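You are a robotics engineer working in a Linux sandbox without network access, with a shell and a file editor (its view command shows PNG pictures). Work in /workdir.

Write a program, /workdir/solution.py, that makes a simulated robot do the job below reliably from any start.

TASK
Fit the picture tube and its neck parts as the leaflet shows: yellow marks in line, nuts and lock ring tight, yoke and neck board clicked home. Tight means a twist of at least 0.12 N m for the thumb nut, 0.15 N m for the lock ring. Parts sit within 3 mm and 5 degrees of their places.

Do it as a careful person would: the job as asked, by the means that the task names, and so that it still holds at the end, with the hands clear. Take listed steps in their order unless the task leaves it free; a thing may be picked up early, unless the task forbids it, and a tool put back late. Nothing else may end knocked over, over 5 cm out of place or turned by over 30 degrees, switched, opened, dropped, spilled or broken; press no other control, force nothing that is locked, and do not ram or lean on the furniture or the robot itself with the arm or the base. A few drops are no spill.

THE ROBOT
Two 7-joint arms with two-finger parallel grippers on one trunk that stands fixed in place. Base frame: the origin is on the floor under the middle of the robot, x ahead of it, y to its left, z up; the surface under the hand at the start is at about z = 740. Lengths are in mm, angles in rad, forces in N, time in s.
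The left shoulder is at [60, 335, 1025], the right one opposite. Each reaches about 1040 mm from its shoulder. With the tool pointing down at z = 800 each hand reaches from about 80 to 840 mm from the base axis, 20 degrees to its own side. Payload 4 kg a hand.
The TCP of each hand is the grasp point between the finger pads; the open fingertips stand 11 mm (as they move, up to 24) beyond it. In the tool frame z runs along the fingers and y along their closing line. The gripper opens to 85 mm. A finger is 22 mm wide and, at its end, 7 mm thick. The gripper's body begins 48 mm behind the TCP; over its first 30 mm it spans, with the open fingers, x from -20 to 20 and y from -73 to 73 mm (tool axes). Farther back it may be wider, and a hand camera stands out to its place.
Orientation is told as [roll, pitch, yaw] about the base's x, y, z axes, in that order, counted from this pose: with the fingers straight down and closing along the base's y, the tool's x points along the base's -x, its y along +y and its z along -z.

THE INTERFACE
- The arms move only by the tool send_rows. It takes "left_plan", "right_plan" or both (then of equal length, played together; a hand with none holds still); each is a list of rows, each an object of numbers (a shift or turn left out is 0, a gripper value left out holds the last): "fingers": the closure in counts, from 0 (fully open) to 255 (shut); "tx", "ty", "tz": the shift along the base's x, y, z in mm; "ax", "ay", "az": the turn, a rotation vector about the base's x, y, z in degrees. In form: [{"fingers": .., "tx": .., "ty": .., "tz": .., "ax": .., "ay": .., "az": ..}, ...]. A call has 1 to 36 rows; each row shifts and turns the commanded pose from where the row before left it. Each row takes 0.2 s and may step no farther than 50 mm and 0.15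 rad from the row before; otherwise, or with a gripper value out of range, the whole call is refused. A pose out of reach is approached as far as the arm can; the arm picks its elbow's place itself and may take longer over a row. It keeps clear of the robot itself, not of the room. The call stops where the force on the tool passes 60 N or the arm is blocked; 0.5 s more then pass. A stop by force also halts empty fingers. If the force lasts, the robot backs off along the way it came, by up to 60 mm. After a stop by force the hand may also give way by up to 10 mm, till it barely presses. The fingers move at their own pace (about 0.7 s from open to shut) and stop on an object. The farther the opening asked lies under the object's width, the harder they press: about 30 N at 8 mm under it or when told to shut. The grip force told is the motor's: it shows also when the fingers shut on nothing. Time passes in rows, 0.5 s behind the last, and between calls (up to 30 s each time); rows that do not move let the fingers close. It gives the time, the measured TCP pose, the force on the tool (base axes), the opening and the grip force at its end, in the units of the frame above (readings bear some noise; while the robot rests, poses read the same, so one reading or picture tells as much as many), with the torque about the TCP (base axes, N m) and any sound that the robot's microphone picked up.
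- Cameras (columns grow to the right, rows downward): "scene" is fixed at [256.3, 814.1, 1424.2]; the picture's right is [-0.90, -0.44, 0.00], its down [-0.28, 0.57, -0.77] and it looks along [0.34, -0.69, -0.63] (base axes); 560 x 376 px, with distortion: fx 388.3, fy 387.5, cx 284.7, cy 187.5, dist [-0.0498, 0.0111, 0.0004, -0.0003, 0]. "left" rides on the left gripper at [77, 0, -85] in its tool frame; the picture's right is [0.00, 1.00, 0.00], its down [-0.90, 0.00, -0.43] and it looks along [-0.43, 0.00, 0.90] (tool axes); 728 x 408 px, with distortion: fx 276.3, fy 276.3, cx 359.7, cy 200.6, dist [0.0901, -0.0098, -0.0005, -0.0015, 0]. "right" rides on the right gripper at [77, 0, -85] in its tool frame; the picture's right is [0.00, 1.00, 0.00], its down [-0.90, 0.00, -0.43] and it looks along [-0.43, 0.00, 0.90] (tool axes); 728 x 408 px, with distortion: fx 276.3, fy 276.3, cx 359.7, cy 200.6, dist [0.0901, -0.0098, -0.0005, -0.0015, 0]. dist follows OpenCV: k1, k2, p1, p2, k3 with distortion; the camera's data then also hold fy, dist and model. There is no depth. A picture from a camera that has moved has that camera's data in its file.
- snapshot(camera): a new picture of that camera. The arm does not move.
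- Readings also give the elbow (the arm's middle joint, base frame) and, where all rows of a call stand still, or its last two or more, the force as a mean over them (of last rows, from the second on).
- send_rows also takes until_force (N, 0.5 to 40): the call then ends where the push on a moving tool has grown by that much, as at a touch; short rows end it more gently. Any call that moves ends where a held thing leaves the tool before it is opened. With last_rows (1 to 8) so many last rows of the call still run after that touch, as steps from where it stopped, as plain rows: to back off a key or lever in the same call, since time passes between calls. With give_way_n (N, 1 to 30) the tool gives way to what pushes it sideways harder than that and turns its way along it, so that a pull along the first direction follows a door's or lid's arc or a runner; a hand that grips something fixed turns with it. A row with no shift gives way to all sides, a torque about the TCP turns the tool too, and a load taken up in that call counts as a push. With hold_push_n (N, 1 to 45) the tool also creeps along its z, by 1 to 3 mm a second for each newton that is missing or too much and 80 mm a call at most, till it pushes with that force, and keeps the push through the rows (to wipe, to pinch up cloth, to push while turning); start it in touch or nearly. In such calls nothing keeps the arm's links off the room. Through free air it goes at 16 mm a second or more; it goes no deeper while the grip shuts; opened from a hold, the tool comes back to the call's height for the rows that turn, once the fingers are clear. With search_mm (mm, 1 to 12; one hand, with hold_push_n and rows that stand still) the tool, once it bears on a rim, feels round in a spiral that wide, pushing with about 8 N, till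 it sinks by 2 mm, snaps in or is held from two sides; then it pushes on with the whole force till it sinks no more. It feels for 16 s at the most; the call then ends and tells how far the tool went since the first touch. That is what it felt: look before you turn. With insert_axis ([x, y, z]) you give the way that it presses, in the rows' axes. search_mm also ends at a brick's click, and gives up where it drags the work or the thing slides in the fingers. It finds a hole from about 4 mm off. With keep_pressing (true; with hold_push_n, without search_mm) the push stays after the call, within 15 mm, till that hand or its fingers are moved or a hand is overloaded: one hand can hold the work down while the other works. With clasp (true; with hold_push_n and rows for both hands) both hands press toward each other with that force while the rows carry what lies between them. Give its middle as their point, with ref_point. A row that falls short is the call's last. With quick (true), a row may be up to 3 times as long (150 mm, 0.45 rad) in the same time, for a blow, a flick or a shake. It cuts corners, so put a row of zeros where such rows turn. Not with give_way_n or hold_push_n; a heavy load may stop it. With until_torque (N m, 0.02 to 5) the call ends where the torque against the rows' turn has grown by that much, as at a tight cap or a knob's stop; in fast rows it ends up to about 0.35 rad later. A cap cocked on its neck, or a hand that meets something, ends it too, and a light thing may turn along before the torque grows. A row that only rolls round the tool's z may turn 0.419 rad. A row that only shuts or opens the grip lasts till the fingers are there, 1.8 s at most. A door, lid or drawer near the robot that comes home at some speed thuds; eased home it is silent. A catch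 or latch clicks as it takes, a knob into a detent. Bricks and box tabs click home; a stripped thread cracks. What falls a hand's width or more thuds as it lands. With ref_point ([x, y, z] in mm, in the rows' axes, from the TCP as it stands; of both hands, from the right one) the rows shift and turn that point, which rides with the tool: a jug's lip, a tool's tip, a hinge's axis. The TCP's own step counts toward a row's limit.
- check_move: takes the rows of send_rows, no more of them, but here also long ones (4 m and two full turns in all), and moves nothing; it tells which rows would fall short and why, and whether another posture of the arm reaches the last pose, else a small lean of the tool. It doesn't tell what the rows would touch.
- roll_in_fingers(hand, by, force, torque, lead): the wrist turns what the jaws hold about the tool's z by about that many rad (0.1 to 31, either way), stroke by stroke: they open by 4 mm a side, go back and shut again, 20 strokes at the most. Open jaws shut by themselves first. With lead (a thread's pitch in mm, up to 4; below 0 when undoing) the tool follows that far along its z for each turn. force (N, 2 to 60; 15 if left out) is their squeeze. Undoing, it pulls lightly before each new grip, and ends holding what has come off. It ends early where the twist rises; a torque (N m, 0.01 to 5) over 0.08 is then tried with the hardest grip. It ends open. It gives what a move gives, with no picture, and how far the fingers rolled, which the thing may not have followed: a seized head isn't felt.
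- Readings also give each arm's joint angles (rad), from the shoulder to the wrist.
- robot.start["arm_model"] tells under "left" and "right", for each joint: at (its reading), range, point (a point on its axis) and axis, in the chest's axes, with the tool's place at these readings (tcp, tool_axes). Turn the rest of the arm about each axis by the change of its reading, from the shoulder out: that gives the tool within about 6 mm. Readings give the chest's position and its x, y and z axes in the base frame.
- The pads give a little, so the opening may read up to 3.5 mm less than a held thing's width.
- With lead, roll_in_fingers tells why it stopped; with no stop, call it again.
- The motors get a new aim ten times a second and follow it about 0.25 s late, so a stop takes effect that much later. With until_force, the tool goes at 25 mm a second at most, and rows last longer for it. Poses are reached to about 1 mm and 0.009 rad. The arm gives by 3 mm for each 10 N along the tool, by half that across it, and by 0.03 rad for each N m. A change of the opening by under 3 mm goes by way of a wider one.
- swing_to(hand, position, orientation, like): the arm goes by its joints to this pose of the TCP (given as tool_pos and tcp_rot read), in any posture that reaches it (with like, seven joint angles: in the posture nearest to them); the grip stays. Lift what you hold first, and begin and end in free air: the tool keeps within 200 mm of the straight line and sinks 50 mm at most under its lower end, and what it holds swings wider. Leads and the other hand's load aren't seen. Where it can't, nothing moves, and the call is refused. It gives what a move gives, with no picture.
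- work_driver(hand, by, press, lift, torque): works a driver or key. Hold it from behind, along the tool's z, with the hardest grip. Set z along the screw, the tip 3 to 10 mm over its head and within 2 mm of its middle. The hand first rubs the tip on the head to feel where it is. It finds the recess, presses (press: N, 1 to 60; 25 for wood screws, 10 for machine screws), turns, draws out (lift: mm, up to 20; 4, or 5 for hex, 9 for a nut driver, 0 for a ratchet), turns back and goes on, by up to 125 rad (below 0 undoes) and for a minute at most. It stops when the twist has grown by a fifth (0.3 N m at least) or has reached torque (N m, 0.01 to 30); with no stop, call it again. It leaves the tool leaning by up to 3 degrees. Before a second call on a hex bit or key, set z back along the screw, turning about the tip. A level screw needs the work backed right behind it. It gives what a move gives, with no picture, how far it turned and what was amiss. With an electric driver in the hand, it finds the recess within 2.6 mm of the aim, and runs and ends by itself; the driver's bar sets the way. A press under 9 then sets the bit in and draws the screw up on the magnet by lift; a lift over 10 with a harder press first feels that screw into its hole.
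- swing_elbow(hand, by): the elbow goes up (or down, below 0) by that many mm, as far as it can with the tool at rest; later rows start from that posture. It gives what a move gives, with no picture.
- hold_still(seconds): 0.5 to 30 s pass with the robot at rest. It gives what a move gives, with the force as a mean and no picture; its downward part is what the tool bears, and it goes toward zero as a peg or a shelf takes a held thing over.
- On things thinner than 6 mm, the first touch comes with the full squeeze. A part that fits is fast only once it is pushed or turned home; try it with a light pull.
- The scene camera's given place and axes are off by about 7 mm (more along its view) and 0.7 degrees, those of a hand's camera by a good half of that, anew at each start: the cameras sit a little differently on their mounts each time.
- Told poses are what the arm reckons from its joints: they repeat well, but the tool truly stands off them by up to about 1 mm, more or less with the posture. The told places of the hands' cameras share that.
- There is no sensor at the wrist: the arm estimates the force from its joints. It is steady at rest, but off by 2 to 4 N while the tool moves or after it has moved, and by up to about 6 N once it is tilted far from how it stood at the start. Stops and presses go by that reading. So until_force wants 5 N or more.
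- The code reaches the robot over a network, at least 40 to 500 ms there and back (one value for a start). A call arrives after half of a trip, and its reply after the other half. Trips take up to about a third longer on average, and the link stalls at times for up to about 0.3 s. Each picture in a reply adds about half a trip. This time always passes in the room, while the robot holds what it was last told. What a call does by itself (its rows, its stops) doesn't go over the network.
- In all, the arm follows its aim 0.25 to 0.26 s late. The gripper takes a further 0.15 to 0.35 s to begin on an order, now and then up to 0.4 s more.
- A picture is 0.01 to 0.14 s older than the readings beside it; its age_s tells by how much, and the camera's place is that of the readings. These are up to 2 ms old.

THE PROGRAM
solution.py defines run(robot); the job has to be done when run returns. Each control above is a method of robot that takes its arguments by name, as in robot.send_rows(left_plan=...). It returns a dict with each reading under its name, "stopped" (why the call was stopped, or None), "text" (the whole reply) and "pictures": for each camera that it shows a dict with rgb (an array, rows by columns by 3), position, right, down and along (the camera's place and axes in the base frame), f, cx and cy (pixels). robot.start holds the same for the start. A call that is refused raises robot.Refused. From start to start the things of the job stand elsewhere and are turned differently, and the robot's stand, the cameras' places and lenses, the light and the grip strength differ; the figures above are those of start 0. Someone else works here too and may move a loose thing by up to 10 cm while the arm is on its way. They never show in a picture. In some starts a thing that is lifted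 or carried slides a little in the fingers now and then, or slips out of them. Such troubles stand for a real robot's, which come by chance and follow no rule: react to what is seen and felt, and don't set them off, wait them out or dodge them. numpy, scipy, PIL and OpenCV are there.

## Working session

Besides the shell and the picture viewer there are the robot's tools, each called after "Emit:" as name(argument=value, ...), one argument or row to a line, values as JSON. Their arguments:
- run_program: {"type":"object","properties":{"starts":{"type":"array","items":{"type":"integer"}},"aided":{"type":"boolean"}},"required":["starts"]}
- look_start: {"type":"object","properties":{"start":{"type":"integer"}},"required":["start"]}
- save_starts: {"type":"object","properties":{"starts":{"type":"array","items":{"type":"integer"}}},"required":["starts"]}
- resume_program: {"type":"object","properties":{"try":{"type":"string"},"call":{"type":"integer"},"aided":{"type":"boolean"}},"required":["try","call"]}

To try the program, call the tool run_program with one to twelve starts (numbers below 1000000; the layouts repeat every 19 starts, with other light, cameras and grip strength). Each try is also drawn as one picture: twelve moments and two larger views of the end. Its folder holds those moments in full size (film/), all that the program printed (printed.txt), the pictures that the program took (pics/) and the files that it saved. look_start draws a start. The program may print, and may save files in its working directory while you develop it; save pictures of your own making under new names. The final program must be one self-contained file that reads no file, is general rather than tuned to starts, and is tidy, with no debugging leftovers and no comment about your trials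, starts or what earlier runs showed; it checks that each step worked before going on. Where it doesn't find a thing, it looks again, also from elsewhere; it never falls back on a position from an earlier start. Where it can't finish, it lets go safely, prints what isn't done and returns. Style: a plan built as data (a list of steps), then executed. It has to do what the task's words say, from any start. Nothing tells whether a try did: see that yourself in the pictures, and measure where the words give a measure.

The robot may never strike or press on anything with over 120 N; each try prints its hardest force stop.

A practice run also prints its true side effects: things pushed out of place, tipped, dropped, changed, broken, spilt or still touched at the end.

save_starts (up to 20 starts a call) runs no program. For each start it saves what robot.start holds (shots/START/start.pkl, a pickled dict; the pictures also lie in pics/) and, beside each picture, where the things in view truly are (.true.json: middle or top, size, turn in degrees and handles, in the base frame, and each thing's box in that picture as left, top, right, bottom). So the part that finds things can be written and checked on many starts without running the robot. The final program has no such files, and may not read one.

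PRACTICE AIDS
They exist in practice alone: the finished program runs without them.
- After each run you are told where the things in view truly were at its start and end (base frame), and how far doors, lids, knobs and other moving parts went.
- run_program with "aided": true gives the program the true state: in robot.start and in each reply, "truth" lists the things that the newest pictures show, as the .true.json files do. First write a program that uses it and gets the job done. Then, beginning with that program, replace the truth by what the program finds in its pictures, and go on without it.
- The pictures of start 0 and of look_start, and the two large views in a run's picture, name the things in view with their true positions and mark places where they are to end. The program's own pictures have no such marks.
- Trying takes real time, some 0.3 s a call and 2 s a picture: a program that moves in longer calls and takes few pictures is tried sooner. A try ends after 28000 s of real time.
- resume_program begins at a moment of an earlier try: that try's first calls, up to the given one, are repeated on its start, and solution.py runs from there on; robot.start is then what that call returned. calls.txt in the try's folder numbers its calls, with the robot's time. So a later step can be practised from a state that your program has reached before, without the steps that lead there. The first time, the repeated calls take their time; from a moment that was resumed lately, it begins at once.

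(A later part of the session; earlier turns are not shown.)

```bash
cd /workdir; cat src/c_vision.py src/d_find.py
```

```text
# ----------------------------------------------------------------------------------------------------- sight

MOUNT = np.array([[0, -0.9026, -0.4305, 77], [1, 0, 0, 0], [0, -0.4305, 0.9026, -85], [0, 0, 0, 1]])


def likeness(colour, rgb):
    """From 0 to 1: how well each white-balanced pixel (grey bench = 1) agrees with a named colour."""
    if colour not in COLOURS or not rgb.size:
        return np.ones(rgb.shape[:-1], np.float32)
    hue, saturation, value = cv2.cvtColor(rgb.reshape(-1, 1, 3), cv2.COLOR_RGB2HSV)[:, 0].T
    saturation = saturation * np.minimum(value / 0.45, 1)
    best = -1
    for hues, (pale, deep), (dark, bright) in COLOURS[colour]:
        margins = [(saturation - pale) / min(0.1, abs(pale)), (deep - saturation) / 0.1,
                   (value - dark) / 0.15, (bright - value) / 0.15]
        if hues:
            margins.append(2 - 4 * abs(wrap(hue - sum(hues) / 2)) / (hues[1] - hues[0]))
        best = np.maximum(best, np.min(margins, axis=0))
    return np.clip(0.5 + best, 0, 1).reshape(rgb.shape[:-1])


class Eye:
    """A hand's camera: where it truly sits on the tool, and how it shows the grey bench."""

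    def __init__(self):
        self.mount = MOUNT.copy()
        self.grey = np.full(3, 150, np.float32)

    def balance(self, views):
        """The hand's own black tells the colour cast roughly; the bench, where it has that cast, tells the rest."""
        hand = np.concatenate([view.image[4::8, 4::8][view.on_hand[:len(view.image[4::8]), :len(view.image[0, 4::8])]]
                               for view in views]).mean(axis=0)
        bench = np.array(list(itertools.product(range(400, 750, 6), range(-300, 300, 6), [TABLE])), float)
        spots = [(view, view.project(bench)) for view in views]
        pixels = np.concatenate([view.sample(at[view.shows(at)][None])[0] for view, at in spots]) * self.grey + 1
        pixels = pixels[(pixels[:, 1] > 70) & (pixels.max(axis=1) < 240)]
        chroma = np.log(pixels[:, ::2] / pixels[:, 1:2])
        cast = np.log(hand[::2] / hand[1]) + (-0.02, 0.05)
        for width in (0.08, 0.05):
            off = np.linalg.norm(chroma - cast, axis=1)
            grey = off <= max(width, np.percentile(off, 5))
            cast = np.median(chroma[grey], axis=0)
        self.grey = (np.median(pixels[grey, 1]) * np.exp([cast[0], 0, cast[1]])).astype(np.float32)


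class View:
    """One picture of a hand's camera, with the pose and the opening of that hand."""

    def __init__(self, eye, picture, gap):
        self.eye, self.gap, self.maps = eye, gap, {}
        self.image = picture["rgb"].astype(np.float32)
        told = np.eye(4)
        told[:3] = np.c_[picture["right"], picture["down"], picture["along"], picture["position"]]
        self.tool = told @ inverse(MOUNT)
        self.tool[:3, :3] = Rotation.from_matrix(self.tool[:3, :3]).as_matrix()
        self.lens = np.array([[picture["f"], 0, picture["cx"]], [0, picture.get("fy", picture["f"]), picture["cy"]],
                              [0, 0, 1]])
        self.dist = np.array(picture.get("dist", np.zeros(5)), float)

    @property
    def camera(self):
        return self.tool @ self.eye.mount

    def project(self, points):
        local = place(inverse(self.camera), points)
        x, y = (np.clip(local[..., k] / np.maximum(local[..., 2], 1), -1.8, 1.8) for k in (0, 1))
        k1, k2, p1, p2, k3 = self.dist
        r = np.minimum(x * x + y * y, 3.0)
        gain = 1 + r * (k1 + r * (k2 + r * k3))
        bent = np.stack([x * gain + 2 * p1 * x * y + p2 * (r + 2 * x * x),
                         y * gain + 2 * p2 * x * y + p1 * (r + 2 * y * y)], axis=-1)
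        return bent * np.diag(self.lens)[:2] + self.lens[:2, 2]

    def rays(self, pixels):
        flat = cv2.undistortPointsIter(np.reshape(pixels, (-1, 1, 2)).astype(float), self.lens, self.dist, None, None,
                                       (cv2.TERM_CRITERIA_COUNT, 12, 0)).reshape(-1, 2)
        return unit(np.c_[flat, np.ones(len(flat))] @ self.camera[:3, :3].T)

    def inside(self, pixels, margin=3):
        return np.all((pixels > margin) & (pixels < np.array(self.image.shape[1::-1]) - 1 - margin), axis=-1)

    def on_hand(self):
        """For each square of 8 pixels, whether it shows the hand itself."""
        pixels = np.dstack(np.meshgrid(*[np.arange(4, size + 8, 8) for size in self.image.shape[1::-1]]))
        met, _ = gripper(round(self.gap)).cast(self.tool, self.camera[:3, 3], self.rays(pixels))
        return (met >= 0).reshape(pixels.shape[:2])

    def clear_of_hand(self):
        return cv2.dilate(self.on_hand.astype(np.uint8), np.ones((3, 3))) == 0

    def shows(self, pixels):
        """Which pixels lie in the picture and clear of the hand."""
        inside = self.inside(pixels)
        cell = np.where(inside[..., None], pixels // 8, 0).astype(int)
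        return inside & self.clear_of_hand[cell[..., 1], cell[..., 0]]

    def unshaded(self):
        """The picture, brightened where the surroundings are dark: white stays white in the hand's shadow."""
        level = cv2.morphologyEx(cv2.GaussianBlur((self.image / self.eye.grey).max(axis=2), (0, 0), 1.5), cv2.MORPH_OPEN,
                                 np.ones((35, 35)))
        return self.image / np.clip(cv2.GaussianBlur(level, (0, 0), 5), 0.65, 1)[..., None]

    def sample(self, pixels, unshaded=False):
        """The white-balanced colours at a table of pixels."""
        if not pixels.size:
            return np.zeros((*pixels.shape[:2], 3), np.float32)
        return cv2.remap(self.unshaded if unshaded else self.image, pixels.astype(np.float32), None, cv2.INTER_LINEAR,
                         None, cv2.BORDER_REPLICATE) / self.eye.grey

    def like(self, colour, pixels):
        """How well these pixels agree with a named colour."""
        if colour not in self.maps:
            image = self.unshaded if colour == "white" else self.image
            smooth = cv2.GaussianBlur(image, (0, 0), 1.2 if colour == "glass" else 0.5)
            self.maps[colour] = (255 * likeness(colour, smooth / self.eye.grey)).astype(np.uint8)
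        columns, rows = (np.clip(pixels[..., k] + 0.5, 0, self.image.shape[1 - k] - 1).astype(int) for k in (0, 1))
        return self.maps[colour][rows, columns] / 255

    def hidden(self, points, others=(), by_hand=True):
        """Which points lie behind this view's own hand, or behind the other (model, pose) pairs."""
        origin = self.camera[:3, 3]
        rays, depth = unit(points - origin), np.linalg.norm(points - origin, axis=1)
        screens = list(others) + [(gripper(round(self.gap)), self.tool)] * by_hand
        return np.any([model.cast(pose, origin, rays)[1] < depth - 1 for model, pose in screens]
                      + [np.zeros(len(points), bool)], axis=0)


Outline = namedtuple("Outline", "view index points normals inner outer")


def outline(view, model, pose, others=(), by_hand=True, most=300, clear=1.8):
    """The model's edge points that show in the view with one colour inside and another outside."""
    origin = view.camera[:3, 3]
    sight = place(inverse(pose), origin) - model.points
    index = np.flatnonzero(((sight * model.faces).sum(axis=1) > 0) != ((sight * model.others).sum(axis=1) > 0))
    points = place(pose, model.points[index])
    keep = view.inside(view.project(points))
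    index, points = index[keep], points[keep]
    across = unit(np.cross(points - origin, model.tangents[index] @ pose[:3, :3].T))
    depth = np.linalg.norm(points - origin, axis=1)
    step = across * depth[:, None] / view.lens[0, 0]
    met, far = model.cast(pose, origin, unit(np.concatenate([points + k * step for k in (-0.4, 0.4, -clear, clear)]) - origin))
    met, far = met.reshape(4, -1), far.reshape(4, -1)
    colours = model.colours[met]
    flip = met[1] == model.owners[index]
    keep = ((met[0] == model.owners[index]) != flip) & (colours[0] != colours[1]) & (far[:2].min(axis=0) > depth - 8)
    keep &= (colours[0] == colours[2]) & (colours[1] == colours[3])
    keep[keep] &= ~(view.hidden(points[keep] + 2 * step[keep], others, by_hand)
                    | view.hidden(points[keep] - 2 * step[keep], others, by_hand))
    keep = np.flatnonzero(keep)[::1 + keep.sum() // most]
    index, points, flip, step = index[keep], points[keep], flip[keep], step[keep]
    pixels = view.project(points)
    along = unit(view.project(points + model.tangents[index] @ pose[:3, :3].T * 0.1) - pixels)
    normals = along[:, ::-1] * (1, -1)
    outward = ((view.project(points + step) - pixels) * normals).sum(axis=1) * np.where(flip, -1, 1)
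    return Outline(view, index, points, normals * np.sign(outward)[:, None],
                   np.where(flip, colours[1, keep], colours[0, keep]), np.where(flip, colours[0, keep], colours[1, keep]))


def trace(line, reach):
    """Looks up to `reach` pixels across each outline point for its edge: the pixels found, and weights (0: none)."""
    pixels = line.view.project(line.points)
    if not len(pixels):
        return pixels, np.zeros(0)
    steps = np.arange(-reach - 2.5, reach + 2.6, 0.5)
    across = pixels[:, None] + steps[:, None] * line.normals[:, None]
    along = line.normals[:, None, ::-1] * (1, -1)
    profile = sum(line.view.sample(across + k * along, "white" in line.inner) for k in (-0.8, 0, 0.8)) / 3
    slope = np.linalg.norm(profile[:, 2:] - profile[:, :-2], axis=2)
    before, here, after = slope[:, 2:-4], slope[:, 3:-3], slope[:, 4:-2]
    inner, outer = profile[:, :-8], profile[:, 8:]
    contrast = np.linalg.norm(outer - inner, axis=2) / (0.3 + np.maximum(inner, outer).max(axis=2))
    agrees = np.ones(here.shape)
    for colour in np.unique(np.r_[line.inner, line.outer]):
        for side, pixels_there in ((line.inner, inner), (line.outer, outer)):
            if (side == colour).any():
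                agrees[side == colour] *= 0.1 + 0.9 * likeness(colour, pixels_there[side == colour])
        bare = (line.inner == colour) & (line.outer == "")
        if bare.any() and colour in COLOURS and colour not in BENCH_LIKE:
            agrees[bare] *= 1 - 0.8 * likeness(colour, outer[bare])
    strength = agrees * np.clip(contrast / 0.3, 0, 1) * (here >= before) * (here > after) * (here > 0.03)
    best = np.argmax(strength * np.sqrt(here) * np.exp(-(steps[4:-4] / (reach + 1)) ** 2), axis=1)
    before, here, after, strength = (a[np.arange(len(best)), best] for a in (before, here, after, strength))
    offset = steps[4:-4][best] + 0.25 * np.clip((after - before) / (2 * here - after - before + 1e-9), -1, 1)
    return pixels + offset[:, None] * line.normals, np.where(strength > 0.15, strength, 0)


def sensitivity(line, points, about):
    """How far each point moves along its normal in the picture, for shifts and turns in the frame `about`."""
    pixels = line.view.project(points)
    pull = np.stack([((line.view.project(points + 0.1 * axis) - pixels) * line.normals).sum(axis=1) * 10
                     for axis in about[:3, :3].T], axis=1)
    return np.c_[pull, np.radians(np.cross(place(inverse(about), points), pull))]


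def misses(line, reach):
    """How far each traced edge lies from its outline point, in pixels, and its weight."""
    found, weight = trace(line, reach)
    miss = ((found - line.view.project(line.points)) * line.normals).sum(axis=1)
    return miss, weight * np.clip(1 - (miss / (0.8 * reach + 0.4)) ** 2, 0, 1) ** 2


def nudged(pose, about, step):
    """The pose after a step (shift and turn) in the frame `about`."""
    return about @ frame(step[:3], step[3:]) @ inverse(about) @ pose


Sighting = namedtuple("Sighting", "pose edges count")


def fit(pieces, pose, views, slack, others=(), reaches=(4, 3, 3, 2, 2), pivot=None):
    """Fits the outline of a rigid group to the views; pieces are its (model, pose within the group) pairs.

    slack is how far the given pose may plausibly be off: along and about the axes of the pivot frame.
    Returns the pose, and the share and the number of outline points that lie on an edge.
    """
    pivot = shift(*pose[:3, 3]) if pivot is None else pivot
    stiffness, total = 1 / np.square(np.asarray(slack, float)), np.zeros(6)
    for reach in reaches:
        placed = [(model, pose @ within) for model, within in pieces]
        normal, pull, on_edge = np.diag(stiffness), -stiffness * total, []
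        for view, piece in itertools.product(views, placed):
            screens = list(others) + [other for other in placed if other is not piece]
            line = outline(view, *piece, screens, clear=1.8 if reach < 4 else 0.4)
            miss, weight = misses(line, reach)
            slopes = sensitivity(line, line.points, pivot)
            on_edge += list((weight > 0) & (abs(miss) < 1.2))
            normal = normal + slopes.T @ (slopes * weight[:, None])
            pull = pull + slopes.T @ (weight * miss)
        step = np.linalg.solve(normal, pull)
        pose, total = nudged(pose, pivot, step), total + step
    return Sighting(pose, np.sum(on_edge) / max(len(on_edge), 1), len(on_edge))


def find_fingers(eye, views):
    """Shifts the camera on its mount to where the outline of its own fingers lies on the clearest edges."""
    across = np.array(list(itertools.product(np.arange(-12, 12.1, 0.5), repeat=2)))
    depths = np.arange(-20, 21, 2)
    scores = np.zeros((len(depths), len(across)))
    for view in views:
        line = outline(view, gripper(round(view.gap, 1)), view.tool, by_hand=False, most=120)
        slope = np.dstack(np.gradient(np.log(10 + cv2.GaussianBlur(view.image.mean(axis=2), (0, 0), 1.2)))[::-1])
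        for score, depth in zip(scores, depths):
            points = line.points - depth * view.camera[:3, 2]
            pixels = view.project(points)
            moves = np.array([view.project(points - axis) - pixels for axis in view.camera[:3, :2].T])
            there = cv2.remap(slope, (pixels + np.tensordot(across, moves, 1)).astype(np.float32), None, cv2.INTER_LINEAR)
            score += np.tanh(abs((there * line.normals).sum(axis=2)) / 0.08).sum(axis=1)
    depth, place_across = np.unravel_index(scores.argmax(), scores.shape)
    eye.mount = eye.mount @ shift(*across[place_across], depths[depth])


def calibrate(eye, views, front):
    """Finds the camera's true place on the tool from its own fingers and from the front, seen from several sides."""
    find_fingers(eye, views)
    front = fit([(FRONT, np.eye(4))], front, views, (10, 10, 3, 0.01, 0.01, 3), reaches=(10, 8, 6, 4)).pose
    stiffness = 1 / np.square([3, 3, 3, 0.5, 0.5, 0.5, 10, 10, 0.5, 0.1, 0.1, 3, 0.05, 0.05, 0.15, 0.05, 0.05, 0.05])
    fingers, total = np.eye(4), np.zeros(18)
    for reach in (4, 3, 3, 2, 2, 2):
        normal, pull = np.diag(stiffness), -stiffness * total
        for view in views:
            hand = view.tool @ fingers
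            for column, about, line in ((6, front, outline(view, FRONT, front)),
                                        (12, hand, outline(view, gripper(round(view.gap, 1)), hand, by_hand=False))):
                miss, weight = misses(line, reach)
                slopes = np.zeros((len(miss), 18))
                slopes[:, :6] = -sensitivity(line, line.points, view.camera)
                slopes[:, column:column + 6] = sensitivity(line, line.points, about)
                normal += slopes.T @ (slopes * weight[:, None]) / 4
                pull += slopes.T @ (weight * miss) / 4
        step = np.linalg.solve(normal, pull)
        total += step
        eye.mount, front, fingers = (pose @ frame(part[:3], part[3:])
                                     for pose, part in zip((eye.mount, front, fingers), step.reshape(3, 6)))
    return front


# ---------------------------------------------------------------------------------------------------- finding

# Of a kind of part: its model and telling colour; the bands (colour, height, radii, least share) that hint at it from
# above, a share below 0 meaning "at most"; how it may stand; by how much it may lean; whether its yaw shows.
Kind = namedtuple("Kind", "name model colour bands stances lean marked rivals")
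Found = namedtuple("Found", "pose score colours edges")


def yaws(step):
    return [spin(angle) for angle in range(0, 360, step)]


def ring_kind(colour):
    bands = [(colour, 12, 15, 21, 0.6), (colour, 12, 0, 9, -0.3), (colour, 12, 28, 34, -0.4)]
    return Kind(colour + " ring", ring_model(colour), colour, bands, yaws(15), 3, True, 1)


KINDS = {kind.name: kind for kind in (
    Kind("front", FRONT, "red", [("red", 0, 60, 80, 0.7), ("red", 0, 0, 30, -0.3)], yaws(10), 0.3, True, 2),
    Kind("tube", TUBE, "black", [("black", 65, 34, 46, 0.7), ("glass", 90, 12, 23, 0.5), ("glass", 65, 34, 46, -0.4)],
         yaws(15), 7, True, 5),
    Kind("nut", NUT, "brass", [("brass", 10, 0, 8, 0.5), ("brass", 8, 20, 26, -0.25)],
         [np.eye(4), frame(turn=(180, 0, 0))] + [turn @ frame(turn=(0, 90, 0)) for turn in yaws(20)], 0.5, False, 3),
    Kind("yoke", YOKE, "copper", [("copper", 16, 22, 30, 0.25), ("ivory", 60, 0, 13, 0.6), ("copper", 16, 42, 50, -0.4)],
         yaws(15), 7, True, 3),
    ring_kind("purple"), ring_kind("white"), ring_kind("green"),
    Kind("lock ring", LOCK, "pitch", [("black", 6, 12, 21, 0.7), ("pitch", 6, 10, 22, 0.2), ("black", 6, 30, 36, -0.3)],
         [np.eye(4)], 8, False, 1),
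    Kind("neck board", BOARD, "brown", [("brown", 11, 14, 25, 0.3), ("ivory", 22, 0, 9, 0.6), ("yellow", 16, 15, 26, 0.05),
                                        ("brown", 11, 42, 50, -0.4)], yaws(15), 14, True, 3))}
BENCH = ((240, 880), (-620, 620))
CELL = 2.5
LIKELY, SURE = 0.55, 0.72


def hints(kind, views, area):
    """Yields the places in the area where the colours, seen from above, fit the kind's bands, the best first."""
    places = np.dstack(np.meshgrid(*[np.arange(low, high, CELL) for low, high in area], [TABLE + 4]))
    total, count = np.zeros(places.shape[:2]), np.full(places.shape[:2], 0.3)
    for view in views:
        fits, seen = 1, True
        for colour, height, inner, outer, share in kind.bands:
            pixels = view.project(places + height * UP)
            shown = view.shows(pixels).astype(np.float32)
            radii = np.hypot(*np.meshgrid(*[np.arange(-(outer // CELL), outer // CELL + 1) * CELL] * 2))
            band = ((radii >= inner) & (radii <= outer)).astype(np.float32)
            cover, like = (cv2.filter2D(layer.astype(np.float32), -1, band / band.sum())
                           for layer in (shown, shown * view.like(colour, pixels)))
            like /= np.maximum(cover, 0.1)
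            fits = fits * (np.tanh(like / share) if share > 0 else 1 - np.tanh((like / share) ** 2 / 2))
            seen = seen & (cover > 0.5)
        total += cv2.dilate(fits * seen, np.ones((3, 3)))
        count += seen
    hint = cv2.GaussianBlur(total / count, (0, 0), 1)
    while hint.max() > 0.06:
        spot = places[np.unravel_index(hint.argmax(), hint.shape)]
        hint[np.linalg.norm(places - spot, axis=2) < max(0.7 * kind.model.radius, 16)] = 0
        yield spot


class Pattern:
    """The colours that a part in a given pose should show, on it and just round it, in some views."""

    def __init__(self, kind, pose, views, others, pivot=None):
        self.pose, self.about = pose, shift(*place(pose, kind.model.middle)) if pivot is None else pivot
        self.key, self.patches, self.counts = kind.colour, [], {}
        aims = place(pose, kind.model.targets)
        for view in views:
            origin = view.camera[:3, 3]
            rays = unit(aims - origin)
            met, depth = kind.model.cast(pose, origin, rays)
            points = origin + rays * np.where(met < 0, np.linalg.norm(aims - origin, axis=1), depth)[:, None]
            pixels = view.project(points)
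            slopes = np.stack([view.project(place(nudged(np.eye(4), self.about, step), points)) - pixels
                               for step in np.eye(6)]).astype(np.float32)
            colours = np.where(view.inside(pixels) & ~view.hidden(points, others), kind.model.colours[met], "clear")
            for colour in set(colours) - {"clear"}:
                chosen = colours == colour
                self.patches.append((view, colour, pixels[chosen].astype(np.float32), slopes[:, chosen]))
                self.counts[colour] = self.counts.get(colour, 0) + chosen.sum()

    def agreement(self, steps=np.zeros((1, 6))):
        """From 0 to 1, for each small step (shift and turn) of the pose: how well the views agree."""
        if sum(self.counts.values()) - self.counts.get("", 0) < 30:
            return np.zeros(len(steps))
        shares = dict.fromkeys(self.counts, 0)
        for view, colour, pixels, slopes in self.patches:
            like = view.like(colour or self.key, pixels + np.tensordot(steps.astype(np.float32), slopes, 1))
            shares[colour] += (like if colour else 1 - like).sum(axis=1) / self.counts[colour]
        weights = [np.sqrt(min(count, 10 if colour == "hole" else 60)) for colour, count in self.counts.items()]
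        return np.exp(np.average(np.log(0.1 + 0.9 * np.array(list(shares.values()))), axis=0, weights=weights))

    def best(self, steps):
        scores = self.agreement(steps)
        return scores.max(), nudged(self.pose, self.about, steps[scores.argmax()])

    def climb(self, spread):
        """The best pose near by: random steps, drawn ever closer round those that agree best."""
        draws = np.random.default_rng(0).normal(size=(4, 250, 6))
        steps = draws[0] * spread
        for draw in draws[1:]:
            leaders = steps[np.argsort(self.agreement(steps))[-25:]]
            steps = leaders.mean(axis=0) + draw * leaders.std(axis=0)
        return self.best(steps)[1]


def foot_height(model, pose):
    """How far the model's lowest point is above the bench."""
    return place(pose, model.corners)[:, 2].min() - TABLE


def standing(model, stance, spot):
    """The model in this stance, its middle over the spot and its lowest point on the bench."""
    return shift(*(spot - place(stance, model.middle))[:2], -foot_height(model, stance)) @ stance


def match(kind, spot, views, others):
    """The best pose of a part that rests near the spot."""
    reach = 5 + kind.model.radius / 6
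    across = np.linspace(-reach, reach, 9)
    steps = np.array(list(itertools.product(across, across, (0, 8, 15), [0], [0], [0])))
    rough = sorted((Pattern(kind, standing(kind.model, stance, spot), views, others).best(steps)
                    for stance in kind.stances), key=lambda result: -result[0])
    rivals = []
    for score, pose in rough:
        unlike = [apart(pose, rival)[1] if kind.marked else abs(tilt_of(pose) - tilt_of(rival)) for rival in rivals]
        if score > max(0.4, rough[0][0] - 0.2) and min(unlike, default=180) > 35 and len(rivals) < kind.rivals:
            rivals.append(pose)
    spread = np.array([reach / 3, reach / 3, 3, kind.lean, kind.lean, 10 if len(kind.stances) > 1 else 0.1])
    results = [Found(rough[0][1], 0, rough[0][0], 0)]
    for pose in rivals:
        for share in (1, 0.7, 0.4):
            pose = Pattern(kind, pose, views, others).climb(spread * share)
        results.append(refine(kind, pose, views, others, (5, 5, 3, kind.lean / 2, kind.lean / 2, 6)))
    return max(results, key=lambda found: found.score)


def refine(kind, pose, views, others, slack, **options):
    """Fits the outline, starting from a pose that is nearly right, and judges the result."""
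    fitted = fit([(kind.model, np.eye(4))], pose, views, slack, others, **options)
    colours = Pattern(kind, fitted.pose, views, others).agreement()[0]
    return Found(fitted.pose, colours * (1 + fitted.edges) / 2, colours, fitted.edges)


def at_rest(kind, found, views, others):
    """A part's pose, set level where it nearly is; a round part's y axis is set level in any case."""
    axis, middle = found.pose[:3, 2], place(found.pose, kind.model.middle)
    tilt = tilt_of(found.pose)
    level = min((0, 90, 180), key=lambda angle: abs(angle - tilt))
    if kind.marked:
        stance = spin(yaw_of(found.pose)) if tilt < 5.5 else frame(turn=turn_of(found.pose))
    elif abs(tilt - level) < 6:
        stance = spin(bearing(axis) if level == 90 else 0) @ frame(turn=(0, level, 0))
    else:
        stance = spin(bearing(axis)) @ frame(turn=(0, tilt, 0))
    pose = shift(*middle) @ stance @ shift(*-kind.model.middle)
    turning = 4 if kind.marked or level == 90 else 0.01
    pose = fit([(kind.model, np.eye(4))], pose, views, (3, 3, 2, 0.01, 0.01, turning), others, (2, 2), shift(*middle)).pose
    return shift(z=max(0, -foot_height(kind.model, pose))) @ pose


def showing(views, point, others, most=3):
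    """The nearest views that show a point."""
    seen = [view for view in views if view.shows(view.project(point)) and not view.hidden(point[None], others)[0]]
    return sorted(seen, key=lambda view: np.linalg.norm(view.camera[:3, 3] - point))[:most]


def search(kind, views, others, wanted=1, area=BENCH):
    """The parts of a kind that the views show in the area and that aren't among the others, the surest first."""
    def taken(point):
        return any(model.distance(pose, [point]) < (9 if model is kind.model else 0) for model, pose in others)

    found = []
    for spot in itertools.islice((spot for spot in hints(kind, views, area) if not taken(spot + 6 * UP)), 2 * wanted + 8):
        near = showing(views, spot + kind.model.middle[2] * UP, others)
        one = match(kind, spot, near, others)
        middle = place(one.pose, kind.model.middle)
        apart_from = [np.linalg.norm(middle - place(other.pose, kind.model.middle)) > kind.model.radius for other in found]
        unrivalled = all(one.score > other.score or clear for other, clear in zip(found, apart_from))
        plausible = one.score > LIKELY and one.edges > 0.35 and -12 < foot_height(kind.model, one.pose) < 28
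        if plausible and unrivalled and not taken(middle):
            found = list(itertools.compress(found, apart_from)) + [one._replace(pose=at_rest(kind, one, near, others))]
        if sum(one.score > SURE for one in found) >= wanted:
            break
    return sorted(found, key=lambda one: -one.score)
```

Emit:
run_program(
  starts=[39,63],
  aided=true,
)

```text
start 39: the program ran to its end; ended at 1144 s after 492 calls; force stops 0; side effects: none; picture: runs/020_start39/film.png
truly, at the start (base frame, mm): television front middle [748.0, 35.0, 760.0], turned 68.0 degrees; picture tube middle [740.0, 337.0, 846.0], turned 45.0 degrees; purple magnet ring middle [591.0, -206.0, 758.0], turned 80.0 degrees; purple magnet ring middle [649.0, -304.0, 758.0], turned -100.0 degrees; white magnet ring middle [530.0, -206.0, 758.0], turned 92.0 degrees; white magnet ring middle [590.0, -304.0, 758.0], turned -88.0 degrees; green magnet ring middle [531.0, -304.0, 758.0], turned -76.0 degrees; green magnet ring middle [649.0, -206.0, 758.0], turned 104.0 degrees; thumb nut middle [516.0, 14.0, 749.0], turned 32.0 degrees; thumb nut middle [593.0, 118.0, 749.0], turned 163.0 degrees; thumb nut middle [506.0, 173.0, 749.0], turned -63.0 degrees; thumb nut middle [542.0, 59.0, 749.0], turned -58.0 degrees; deflection yoke middle [639.0, -385.0, 777.0], turned -18.0 degrees; lock ring middle [735.0, -357.0, 751.0], turned 105.0 degrees; neck board middle [551.0, -40.0, 754.0], turned 174.0 degrees; ring board middle [660.0, -255.0, 749.0], turned -90.0 degrees
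truly, at the end (base frame, mm): television front middle [642.0, 61.0, 760.0], turned 68.0 degrees; picture tube middle [634.0, 38.0, 839.0], turned 68.0 degrees; purple magnet ring middle [634.0, 42.0, 864.0], turned 88.0 degrees; purple magnet ring middle [630.0, 40.0, 868.0], turned 148.0 degrees; white magnet ring middle [630.0, 36.0, 872.0], turned -151.0 degrees; white magnet ring middle [634.0, 33.0, 876.0], turned -92.0 degrees; green magnet ring middle [638.0, 40.0, 884.0], turned 28.0 degrees; green magnet ring middle [637.0, 35.0, 880.0], turned -32.0 degrees; thumb nut middle [722.0, 88.0, 777.0], turned 88.0 degrees; thumb nut middle [604.0, 136.0, 777.0], turned 150.0 degrees; thumb nut middle [543.0, -12.0, 777.0], turned -115.0 degrees; thumb nut middle [661.0, -60.0, 777.0], turned -110.0 degrees; deflection yoke middle [634.0, 38.0, 863.0], turned 67.0 degrees; lock ring middle [634.0, 38.0, 892.0], turned 160.0 degrees; neck board middle [634.0, 38.0, 936.0], turned 68.0 degrees; pilot bulb middle [750.0, 510.0, 765.0], turned -90.0 degrees
Done.
calls 492 time 1144.2 cpu 61

start 63: the program ran to its end; ended at 1123 s after 502 calls; force stops 0; side effects: none; picture: runs/020_start63/film.png
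truly, at the start (base frame, mm): television front middle [426.0, -107.0, 760.0], turned 93.0 degrees; picture tube middle [536.0, 230.0, 846.0], turned -78.0 degrees; purple magnet ring middle [391.0, -306.0, 758.0], turned 80.0 degrees; purple magnet ring middle [449.0, -404.0, 758.0], turned -100.0 degrees; white magnet ring middle [330.0, -306.0, 758.0], turned 92.0 degrees; white magnet ring middle [390.0, -404.0, 758.0], turned -88.0 degrees; green magnet ring middle [331.0, -404.0, 758.0], turned -76.0 degrees; green magnet ring middle [449.0, -306.0, 758.0], turned 104.0 degrees; thumb nut middle [356.0, 99.0, 747.0], turned 100.0 degrees; thumb nut middle [405.0, 289.0, 757.0], turned -170.0 degrees; thumb nut middle [423.0, 54.0, 749.0], turned -78.0 degrees; thumb nut middle [641.0, 32.0, 749.0], turned 156.0 degrees; deflection yoke middle [622.0, -209.0, 777.0], turned -180.0 degrees; lock ring middle [467.0, -482.0, 746.0], turned -160.0 degrees; neck board middle [567.0, -465.0, 754.0], turned -20.0 degrees; ring board middle [460.0, -355.0, 749.0], turned -90.0 degrees
truly, at the end (base frame, mm): television front middle [424.0, -108.0, 760.0], turned 93.0 degrees; picture tube middle [426.0, -134.0, 839.0], turned 93.0 degrees; purple magnet ring middle [424.0, -129.0, 864.0], turned 113.0 degrees; purple magnet ring middle [422.0, -133.0, 868.0], turned 172.0 degrees; white magnet ring middle [424.0, -138.0, 872.0], turned -126.0 degrees; white magnet ring middle [428.0, -138.0, 876.0], turned -67.0 degrees; green magnet ring middle [431.0, -134.0, 880.0], turned -7.0 degrees; thumb nut middle [493.0, -209.0, 777.0], turned -35.0 degrees; thumb nut middle [366.0, -217.0, 777.0], turned 101.0 degrees; thumb nut middle [356.0, -57.0, 777.0], turned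 -117.0 degrees; thumb nut middle [484.0, -49.0, 777.0], turned 126.0 degrees; deflection yoke middle [426.0, -134.0, 863.0], turned 94.0 degrees; lock ring middle [426.0, -134.0, 892.0], turned -117.0 degrees; neck board middle [426.0, -134.0, 936.0], turned 93.0 degrees; pilot bulb middle [550.0, 410.0, 765.0], turned -90.0 degrees; control knob middle [595.0, 500.0, 756.0], turned -70.0 degrees
Done.
calls 502 time 1123.4 cpu 64
```

View /workdir/runs/020_start39/film.png

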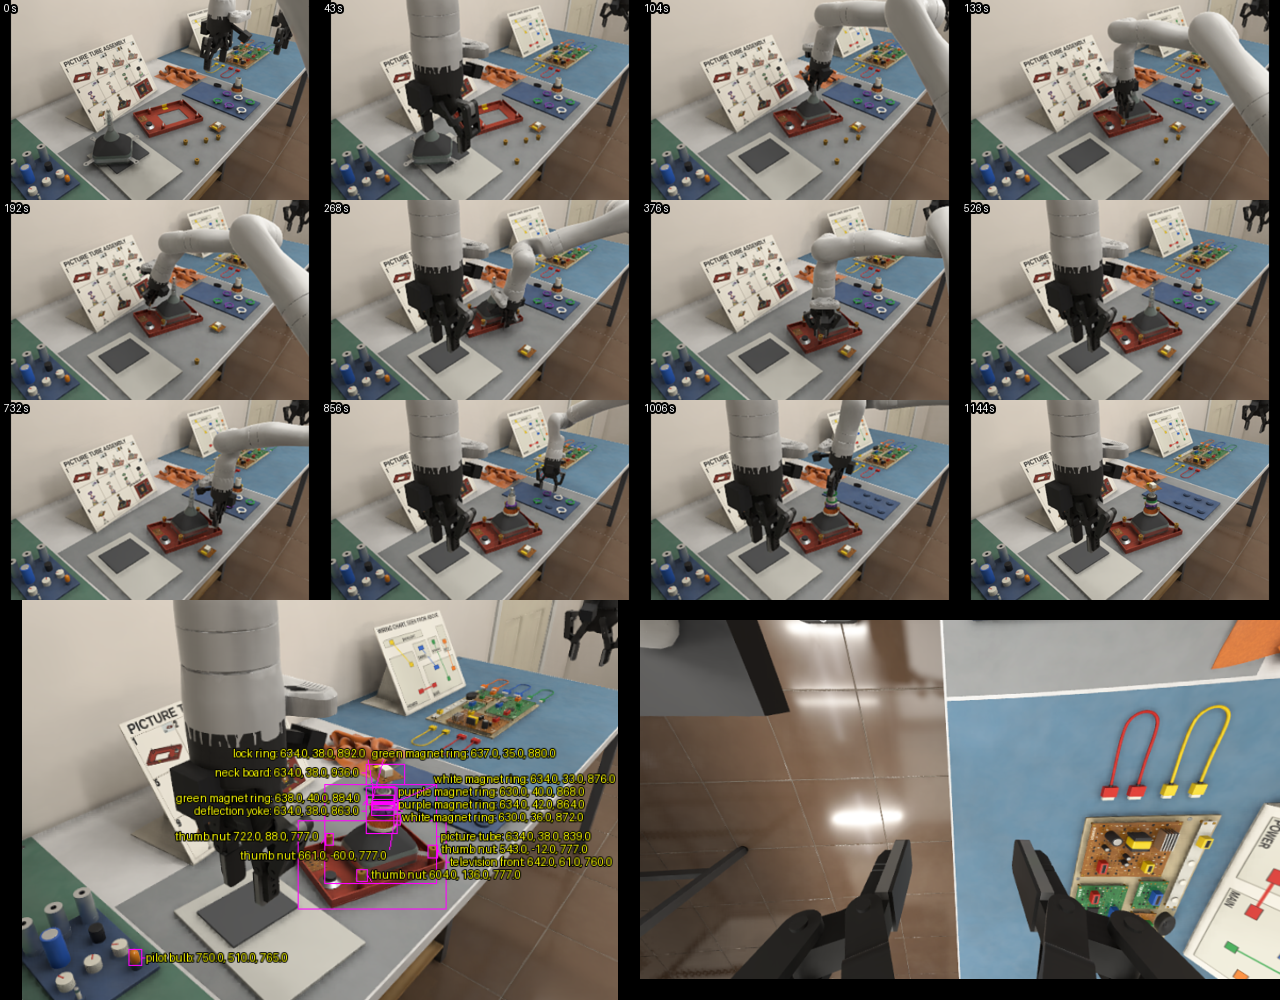

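```bash
cd /workdir; grep -v '^   #' runs/020_start63/log.txt | cut -c1-200 | grep -E 'STEP|SETBACK|seated|NOTSEEN|set_down|seek|straighten'; cat runs/020_start63/printed.txt | head; ls runs/020_start63
```

```text
STEP tube fit_part #30 t62
   check_seated @54 tube [ 426.9 -132.3  837.9] y93.1 t0.1 | err [-1.1  0.7 -1.1] dy0 truetilt 0 foot 746.0 0.79(c0.89 e0.77) off [1.3 0.1] turned -0.0 cpu0.2
STEP nut 1 fit_part #54 t119
   check_seated @73 nut [358.  -55.5 781.6] y-11.8 t0.2 | err [-1.   0.5 -0.4] dy0 truetilt 0 foot 773.0 0.95(c0.97 e0.96) off [0.3 0.5] turned -0.0 cpu0.2
STEP nut 2 fit_part #73 t148
   check_seated @94 nut [ 494.3 -209.   782.3] y108.0 t0.0 | err [-0.7 -0.   0.3] dy0 truetilt 0 foot 773.0 0.90(c0.95 e0.90) off [1.  0.5] turned 0.0 cpu0.2
STEP nut 3 fit_part #94 t185
   check_seated @114 nut [486.3 -50.1 782.2] y3.0 t0.1 | err [ 0.3 -1.1  0.2] dy-0 truetilt 0 foot 773.0 0.98(c0.99 e0.97) off [0.2 0.4] turned 0.0 cpu0.2
STEP nut 4 fit_part #114 t213
   check_seated @132 nut [ 368.  -215.3  781.9] y-56.7 t0.0 | err [ 1.   0.7 -0.1] dy0 truetilt 0 foot 773.0 0.91(c0.95 e0.91) off [0.2 0.4] turned -0.0 cpu0.2
STEP front within reach draw_near #132 t245
STEP nut 1 tighten #132 t245
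   check_seated @135 nut [358.6 -57.1 781.8] y-11.9 t0.1 | err [-0.4 -1.1 -0.2] dy0 truetilt 0 foot 773.0 0.98(c0.98 e0.99) off [0.3 0.8] turned -0.0 cpu0.2
   check_seated @178 nut [357.1 -58.2 777.3] y-11.5 t0.1 | err [ 0.1 -1.2  0.3] dy0 truetilt 0 foot 768.0 0.97(c0.99 e0.97) off [0.2 0.1] turned 0.0 cpu0.2
STEP nut 2 tighten #178 t377
   check_seated @182 nut [ 495.5 -208.2  781.5] y108.8 t0.1 | err [ 0.5  0.8 -0.5] dy0 truetilt 0 foot 773.0 0.97(c0.99 e0.98) off [0.2 0.4] turned -0.0 cpu0.2
   check_seated @207 nut [ 495.1 -207.8  776.5] y108.7 t0.2 | err [ 1.1  1.2 -0.5] dy0 truetilt 0 foot 768.0 0.83(c0.94 e0.78) off [0.5 0.2] turned 0.0 cpu0.2
STEP nut 3 tighten #207 t496
   check_seated @210 nut [484.4 -50.4 781.9] y3.5 t0.1 | err [-0.6 -1.4 -0.1] dy-0 truetilt 0 foot 773.0 0.98(c0.98 e1.00) off [0.  0.7] turned 0.0 cpu0.2
   check_seated @235 nut [484.1 -50.9 777. ] y3.4 t0.2 | err [ 0.1 -0.9 -0. ] dy-0 truetilt 0 foot 768.0 0.94(c0.97 e0.94) off [0.3 0.3] turned 0.0 cpu0.2
STEP nut 4 tighten #235 t606
   check_seated @238 nut [ 366.9 -216.1  782.2] y-56.3 t0.1 | err [0.9 0.9 0.2] dy0 truetilt 0 foot 773.0 0.95(c0.97 e0.95) off [0.3 0.6] turned 0.0 cpu0.2
   check_seated @265 nut [ 366.8 -216.4  776.8] y-56.4 t0.2 | err [ 0.8 -0.4 -0.2] dy-0 truetilt 0 foot 768.0 0.91(c0.93 e0.95) off [0.5 0.1] turned -0.0 cpu0.2
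STEP yoke fit_part #265 t720
   check_seated @289 yoke [ 425.8 -134.7  862.8] y93.3 t0.0 | err [-0.2 -0.7 -0.2] dy-1 truetilt 0 foot 826.0 0.78(c0.91 e0.71) off [0.4 0.9] turned 0.0 cpu0.2
STEP purple ring 1 fit_part #289 t763
   check_seated @307 purple ring [ 424.5 -130.6  864.4] y113.3 t0.1 | err [ 0.5 -1.6  0.4] dy-10 truetilt 0 foot 862.0 0.78(c0.91 e0.71) 0.65(c0.79 e0.66) 0.94(c0.98 e0.91) off [ 0.7 10.9] turned 10.9
   straighten
   check_seated @317 purple ring [ 424.6 -130.6  864.5] y113.3 t0.1 | err [-0.4 -1.6  0.5] dy0 truetilt 0 foot 862.0 0.96(c0.99 e0.94) 0.71(c0.83 e0.70) 0.75(c0.88 e0.70) off [0.6 9.7] turned 0.3 cpu0
STEP purple ring 2 fit_part #317 t803
   check_seated @334 purple ring [ 421.7 -134.1  868.3] y173.3 t0.2 | err [-0.3 -0.1  0.3] dy-9 truetilt 0 foot 866.0 0.64(c0.84 e0.51) 0.55(c0.76 e0.45) 0.80(c0.92 e0.74) off [ 0.4 10.8] turned 10.8 
   straighten
   check_seated @341 purple ring [ 421.6 -134.2  868.3] y173.3 t0.1 | err [-0.4 -1.2  0.3] dy1 truetilt 0 foot 866.0 0.80(c0.94 e0.70) 0.58(c0.80 e0.46) 0.59(c0.79 e0.49) off [ 0.6 11. ] turned 0.5 cp
STEP white ring 1 fit_part #341 t847
   check_seated @364 white ring [ 423.6 -136.7  872.2] y-126.5 t0.2 | err [-0.4  1.3  0.2] dy-5 truetilt 0 foot 870.0 0.82(c0.89 e0.84) 0.65(c0.72 e0.81) 0.72(c0.84 e0.73) off [ 1.6 13.7] turned 4.6 c
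   straighten
   check_seated @372 white ring [ 423.6 -136.8  872.1] y-126.6 t0.2 | err [-0.4  1.2  0.1] dy-1 truetilt 0 foot 870.0 0.80(c0.93 e0.73) 0.63(c0.76 e0.66) 0.67(c0.85 e0.58) off [ 1.4 12.6] turned 2.1 c
STEP white ring 2 fit_part #372 t898
   check_seated @390 white ring [ 427.7 -138.6  876.4] y-66.8 t0.1 | err [-0.3 -1.6  0.4] dy3 truetilt 0 foot 874.0 0.85(c0.92 e0.84) 0.64(c0.77 e0.66) 0.64(c0.77 e0.67) off [ 0.7 14.8] turned -3.4 cp
   straighten
   check_seated @400 white ring [ 427.6 -138.6  876.3] y-66.8 t0.1 | err [-0.4 -0.6  0.3] dy0 truetilt 0 foot 874.0 0.87(c0.93 e0.88) 0.68(c0.81 e0.68) 0.65(c0.80 e0.64) off [ 0.7 11.9] turned -0.4 cp
STEP green ring 1 fit_part #400 t942
   check_seated @421 green ring [ 430.4 -134.9  880.3] y-6.7 t0.1 | err [-0.6 -0.9  0.3] dy-1 truetilt 0 foot 878.0 0.96(c0.99 e0.95) 0.72(c0.84 e0.72) 0.72(c0.85 e0.69) off [ 0.6 11.7] turned 0.1 cpu
STEP green ring 2 fit_part #421 t973
   check_seated @441 green ring [ 428.7 -131.5  884.3] y53.3 t0.1 | err [-0.3 -1.5  0.3] dy-1 truetilt 0 foot 882.0 0.83(c0.95 e0.75) 0.63(c0.84 e0.51) 0.66(c0.84 e0.56) off [ 0.6 13. ] turned 0.4 cpu
STEP lock ring fit_part #441 t1003
   check_seated @462 lock ring [ 426.  -134.7  895.3] y48.3 t0.0 | err [-0.  -0.7  0.3] dy0 truetilt 0 foot 889.0 0.81(c0.98 e0.65) off [0.5 1.3] turned 0.0 cpu0.2
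STEP lock ring tighten #462 t1032
   check_seated @464 lock ring [ 426.1 -134.8  894.9] y48.3 t0.1 | err [ 0.1 -0.8 -0.1] dy0 truetilt 0 foot 889.0 0.79(c0.94 e0.70) off [1. 1.] turned -0.0 cpu0.2
   check_seated @481 lock ring [ 425.8 -134.9  892.4] y48.2 t0.0 | err [-0.2 -0.9  0.4] dy0 truetilt 0 foot 886.0 0.87(c0.95 e0.83) off [0.8 0.8] turned 0.0 cpu0.2
STEP neck board fit_part #481 t1089
   check_seated @500 neck board [ 425.7 -134.4  936. ] y93.2 t0.1 | err [-0.3 -0.4  0. ] dy0 truetilt 0 foot 922.0 0.77(c0.85 e0.80) off [0.9 0.2] turned 0.0 cpu0.2
Done.
calls 502 time 1123.4 cpu 64
calls.txt
film
film.png
log.txt
pics
printed.txt
solution.py
states.pkl
```

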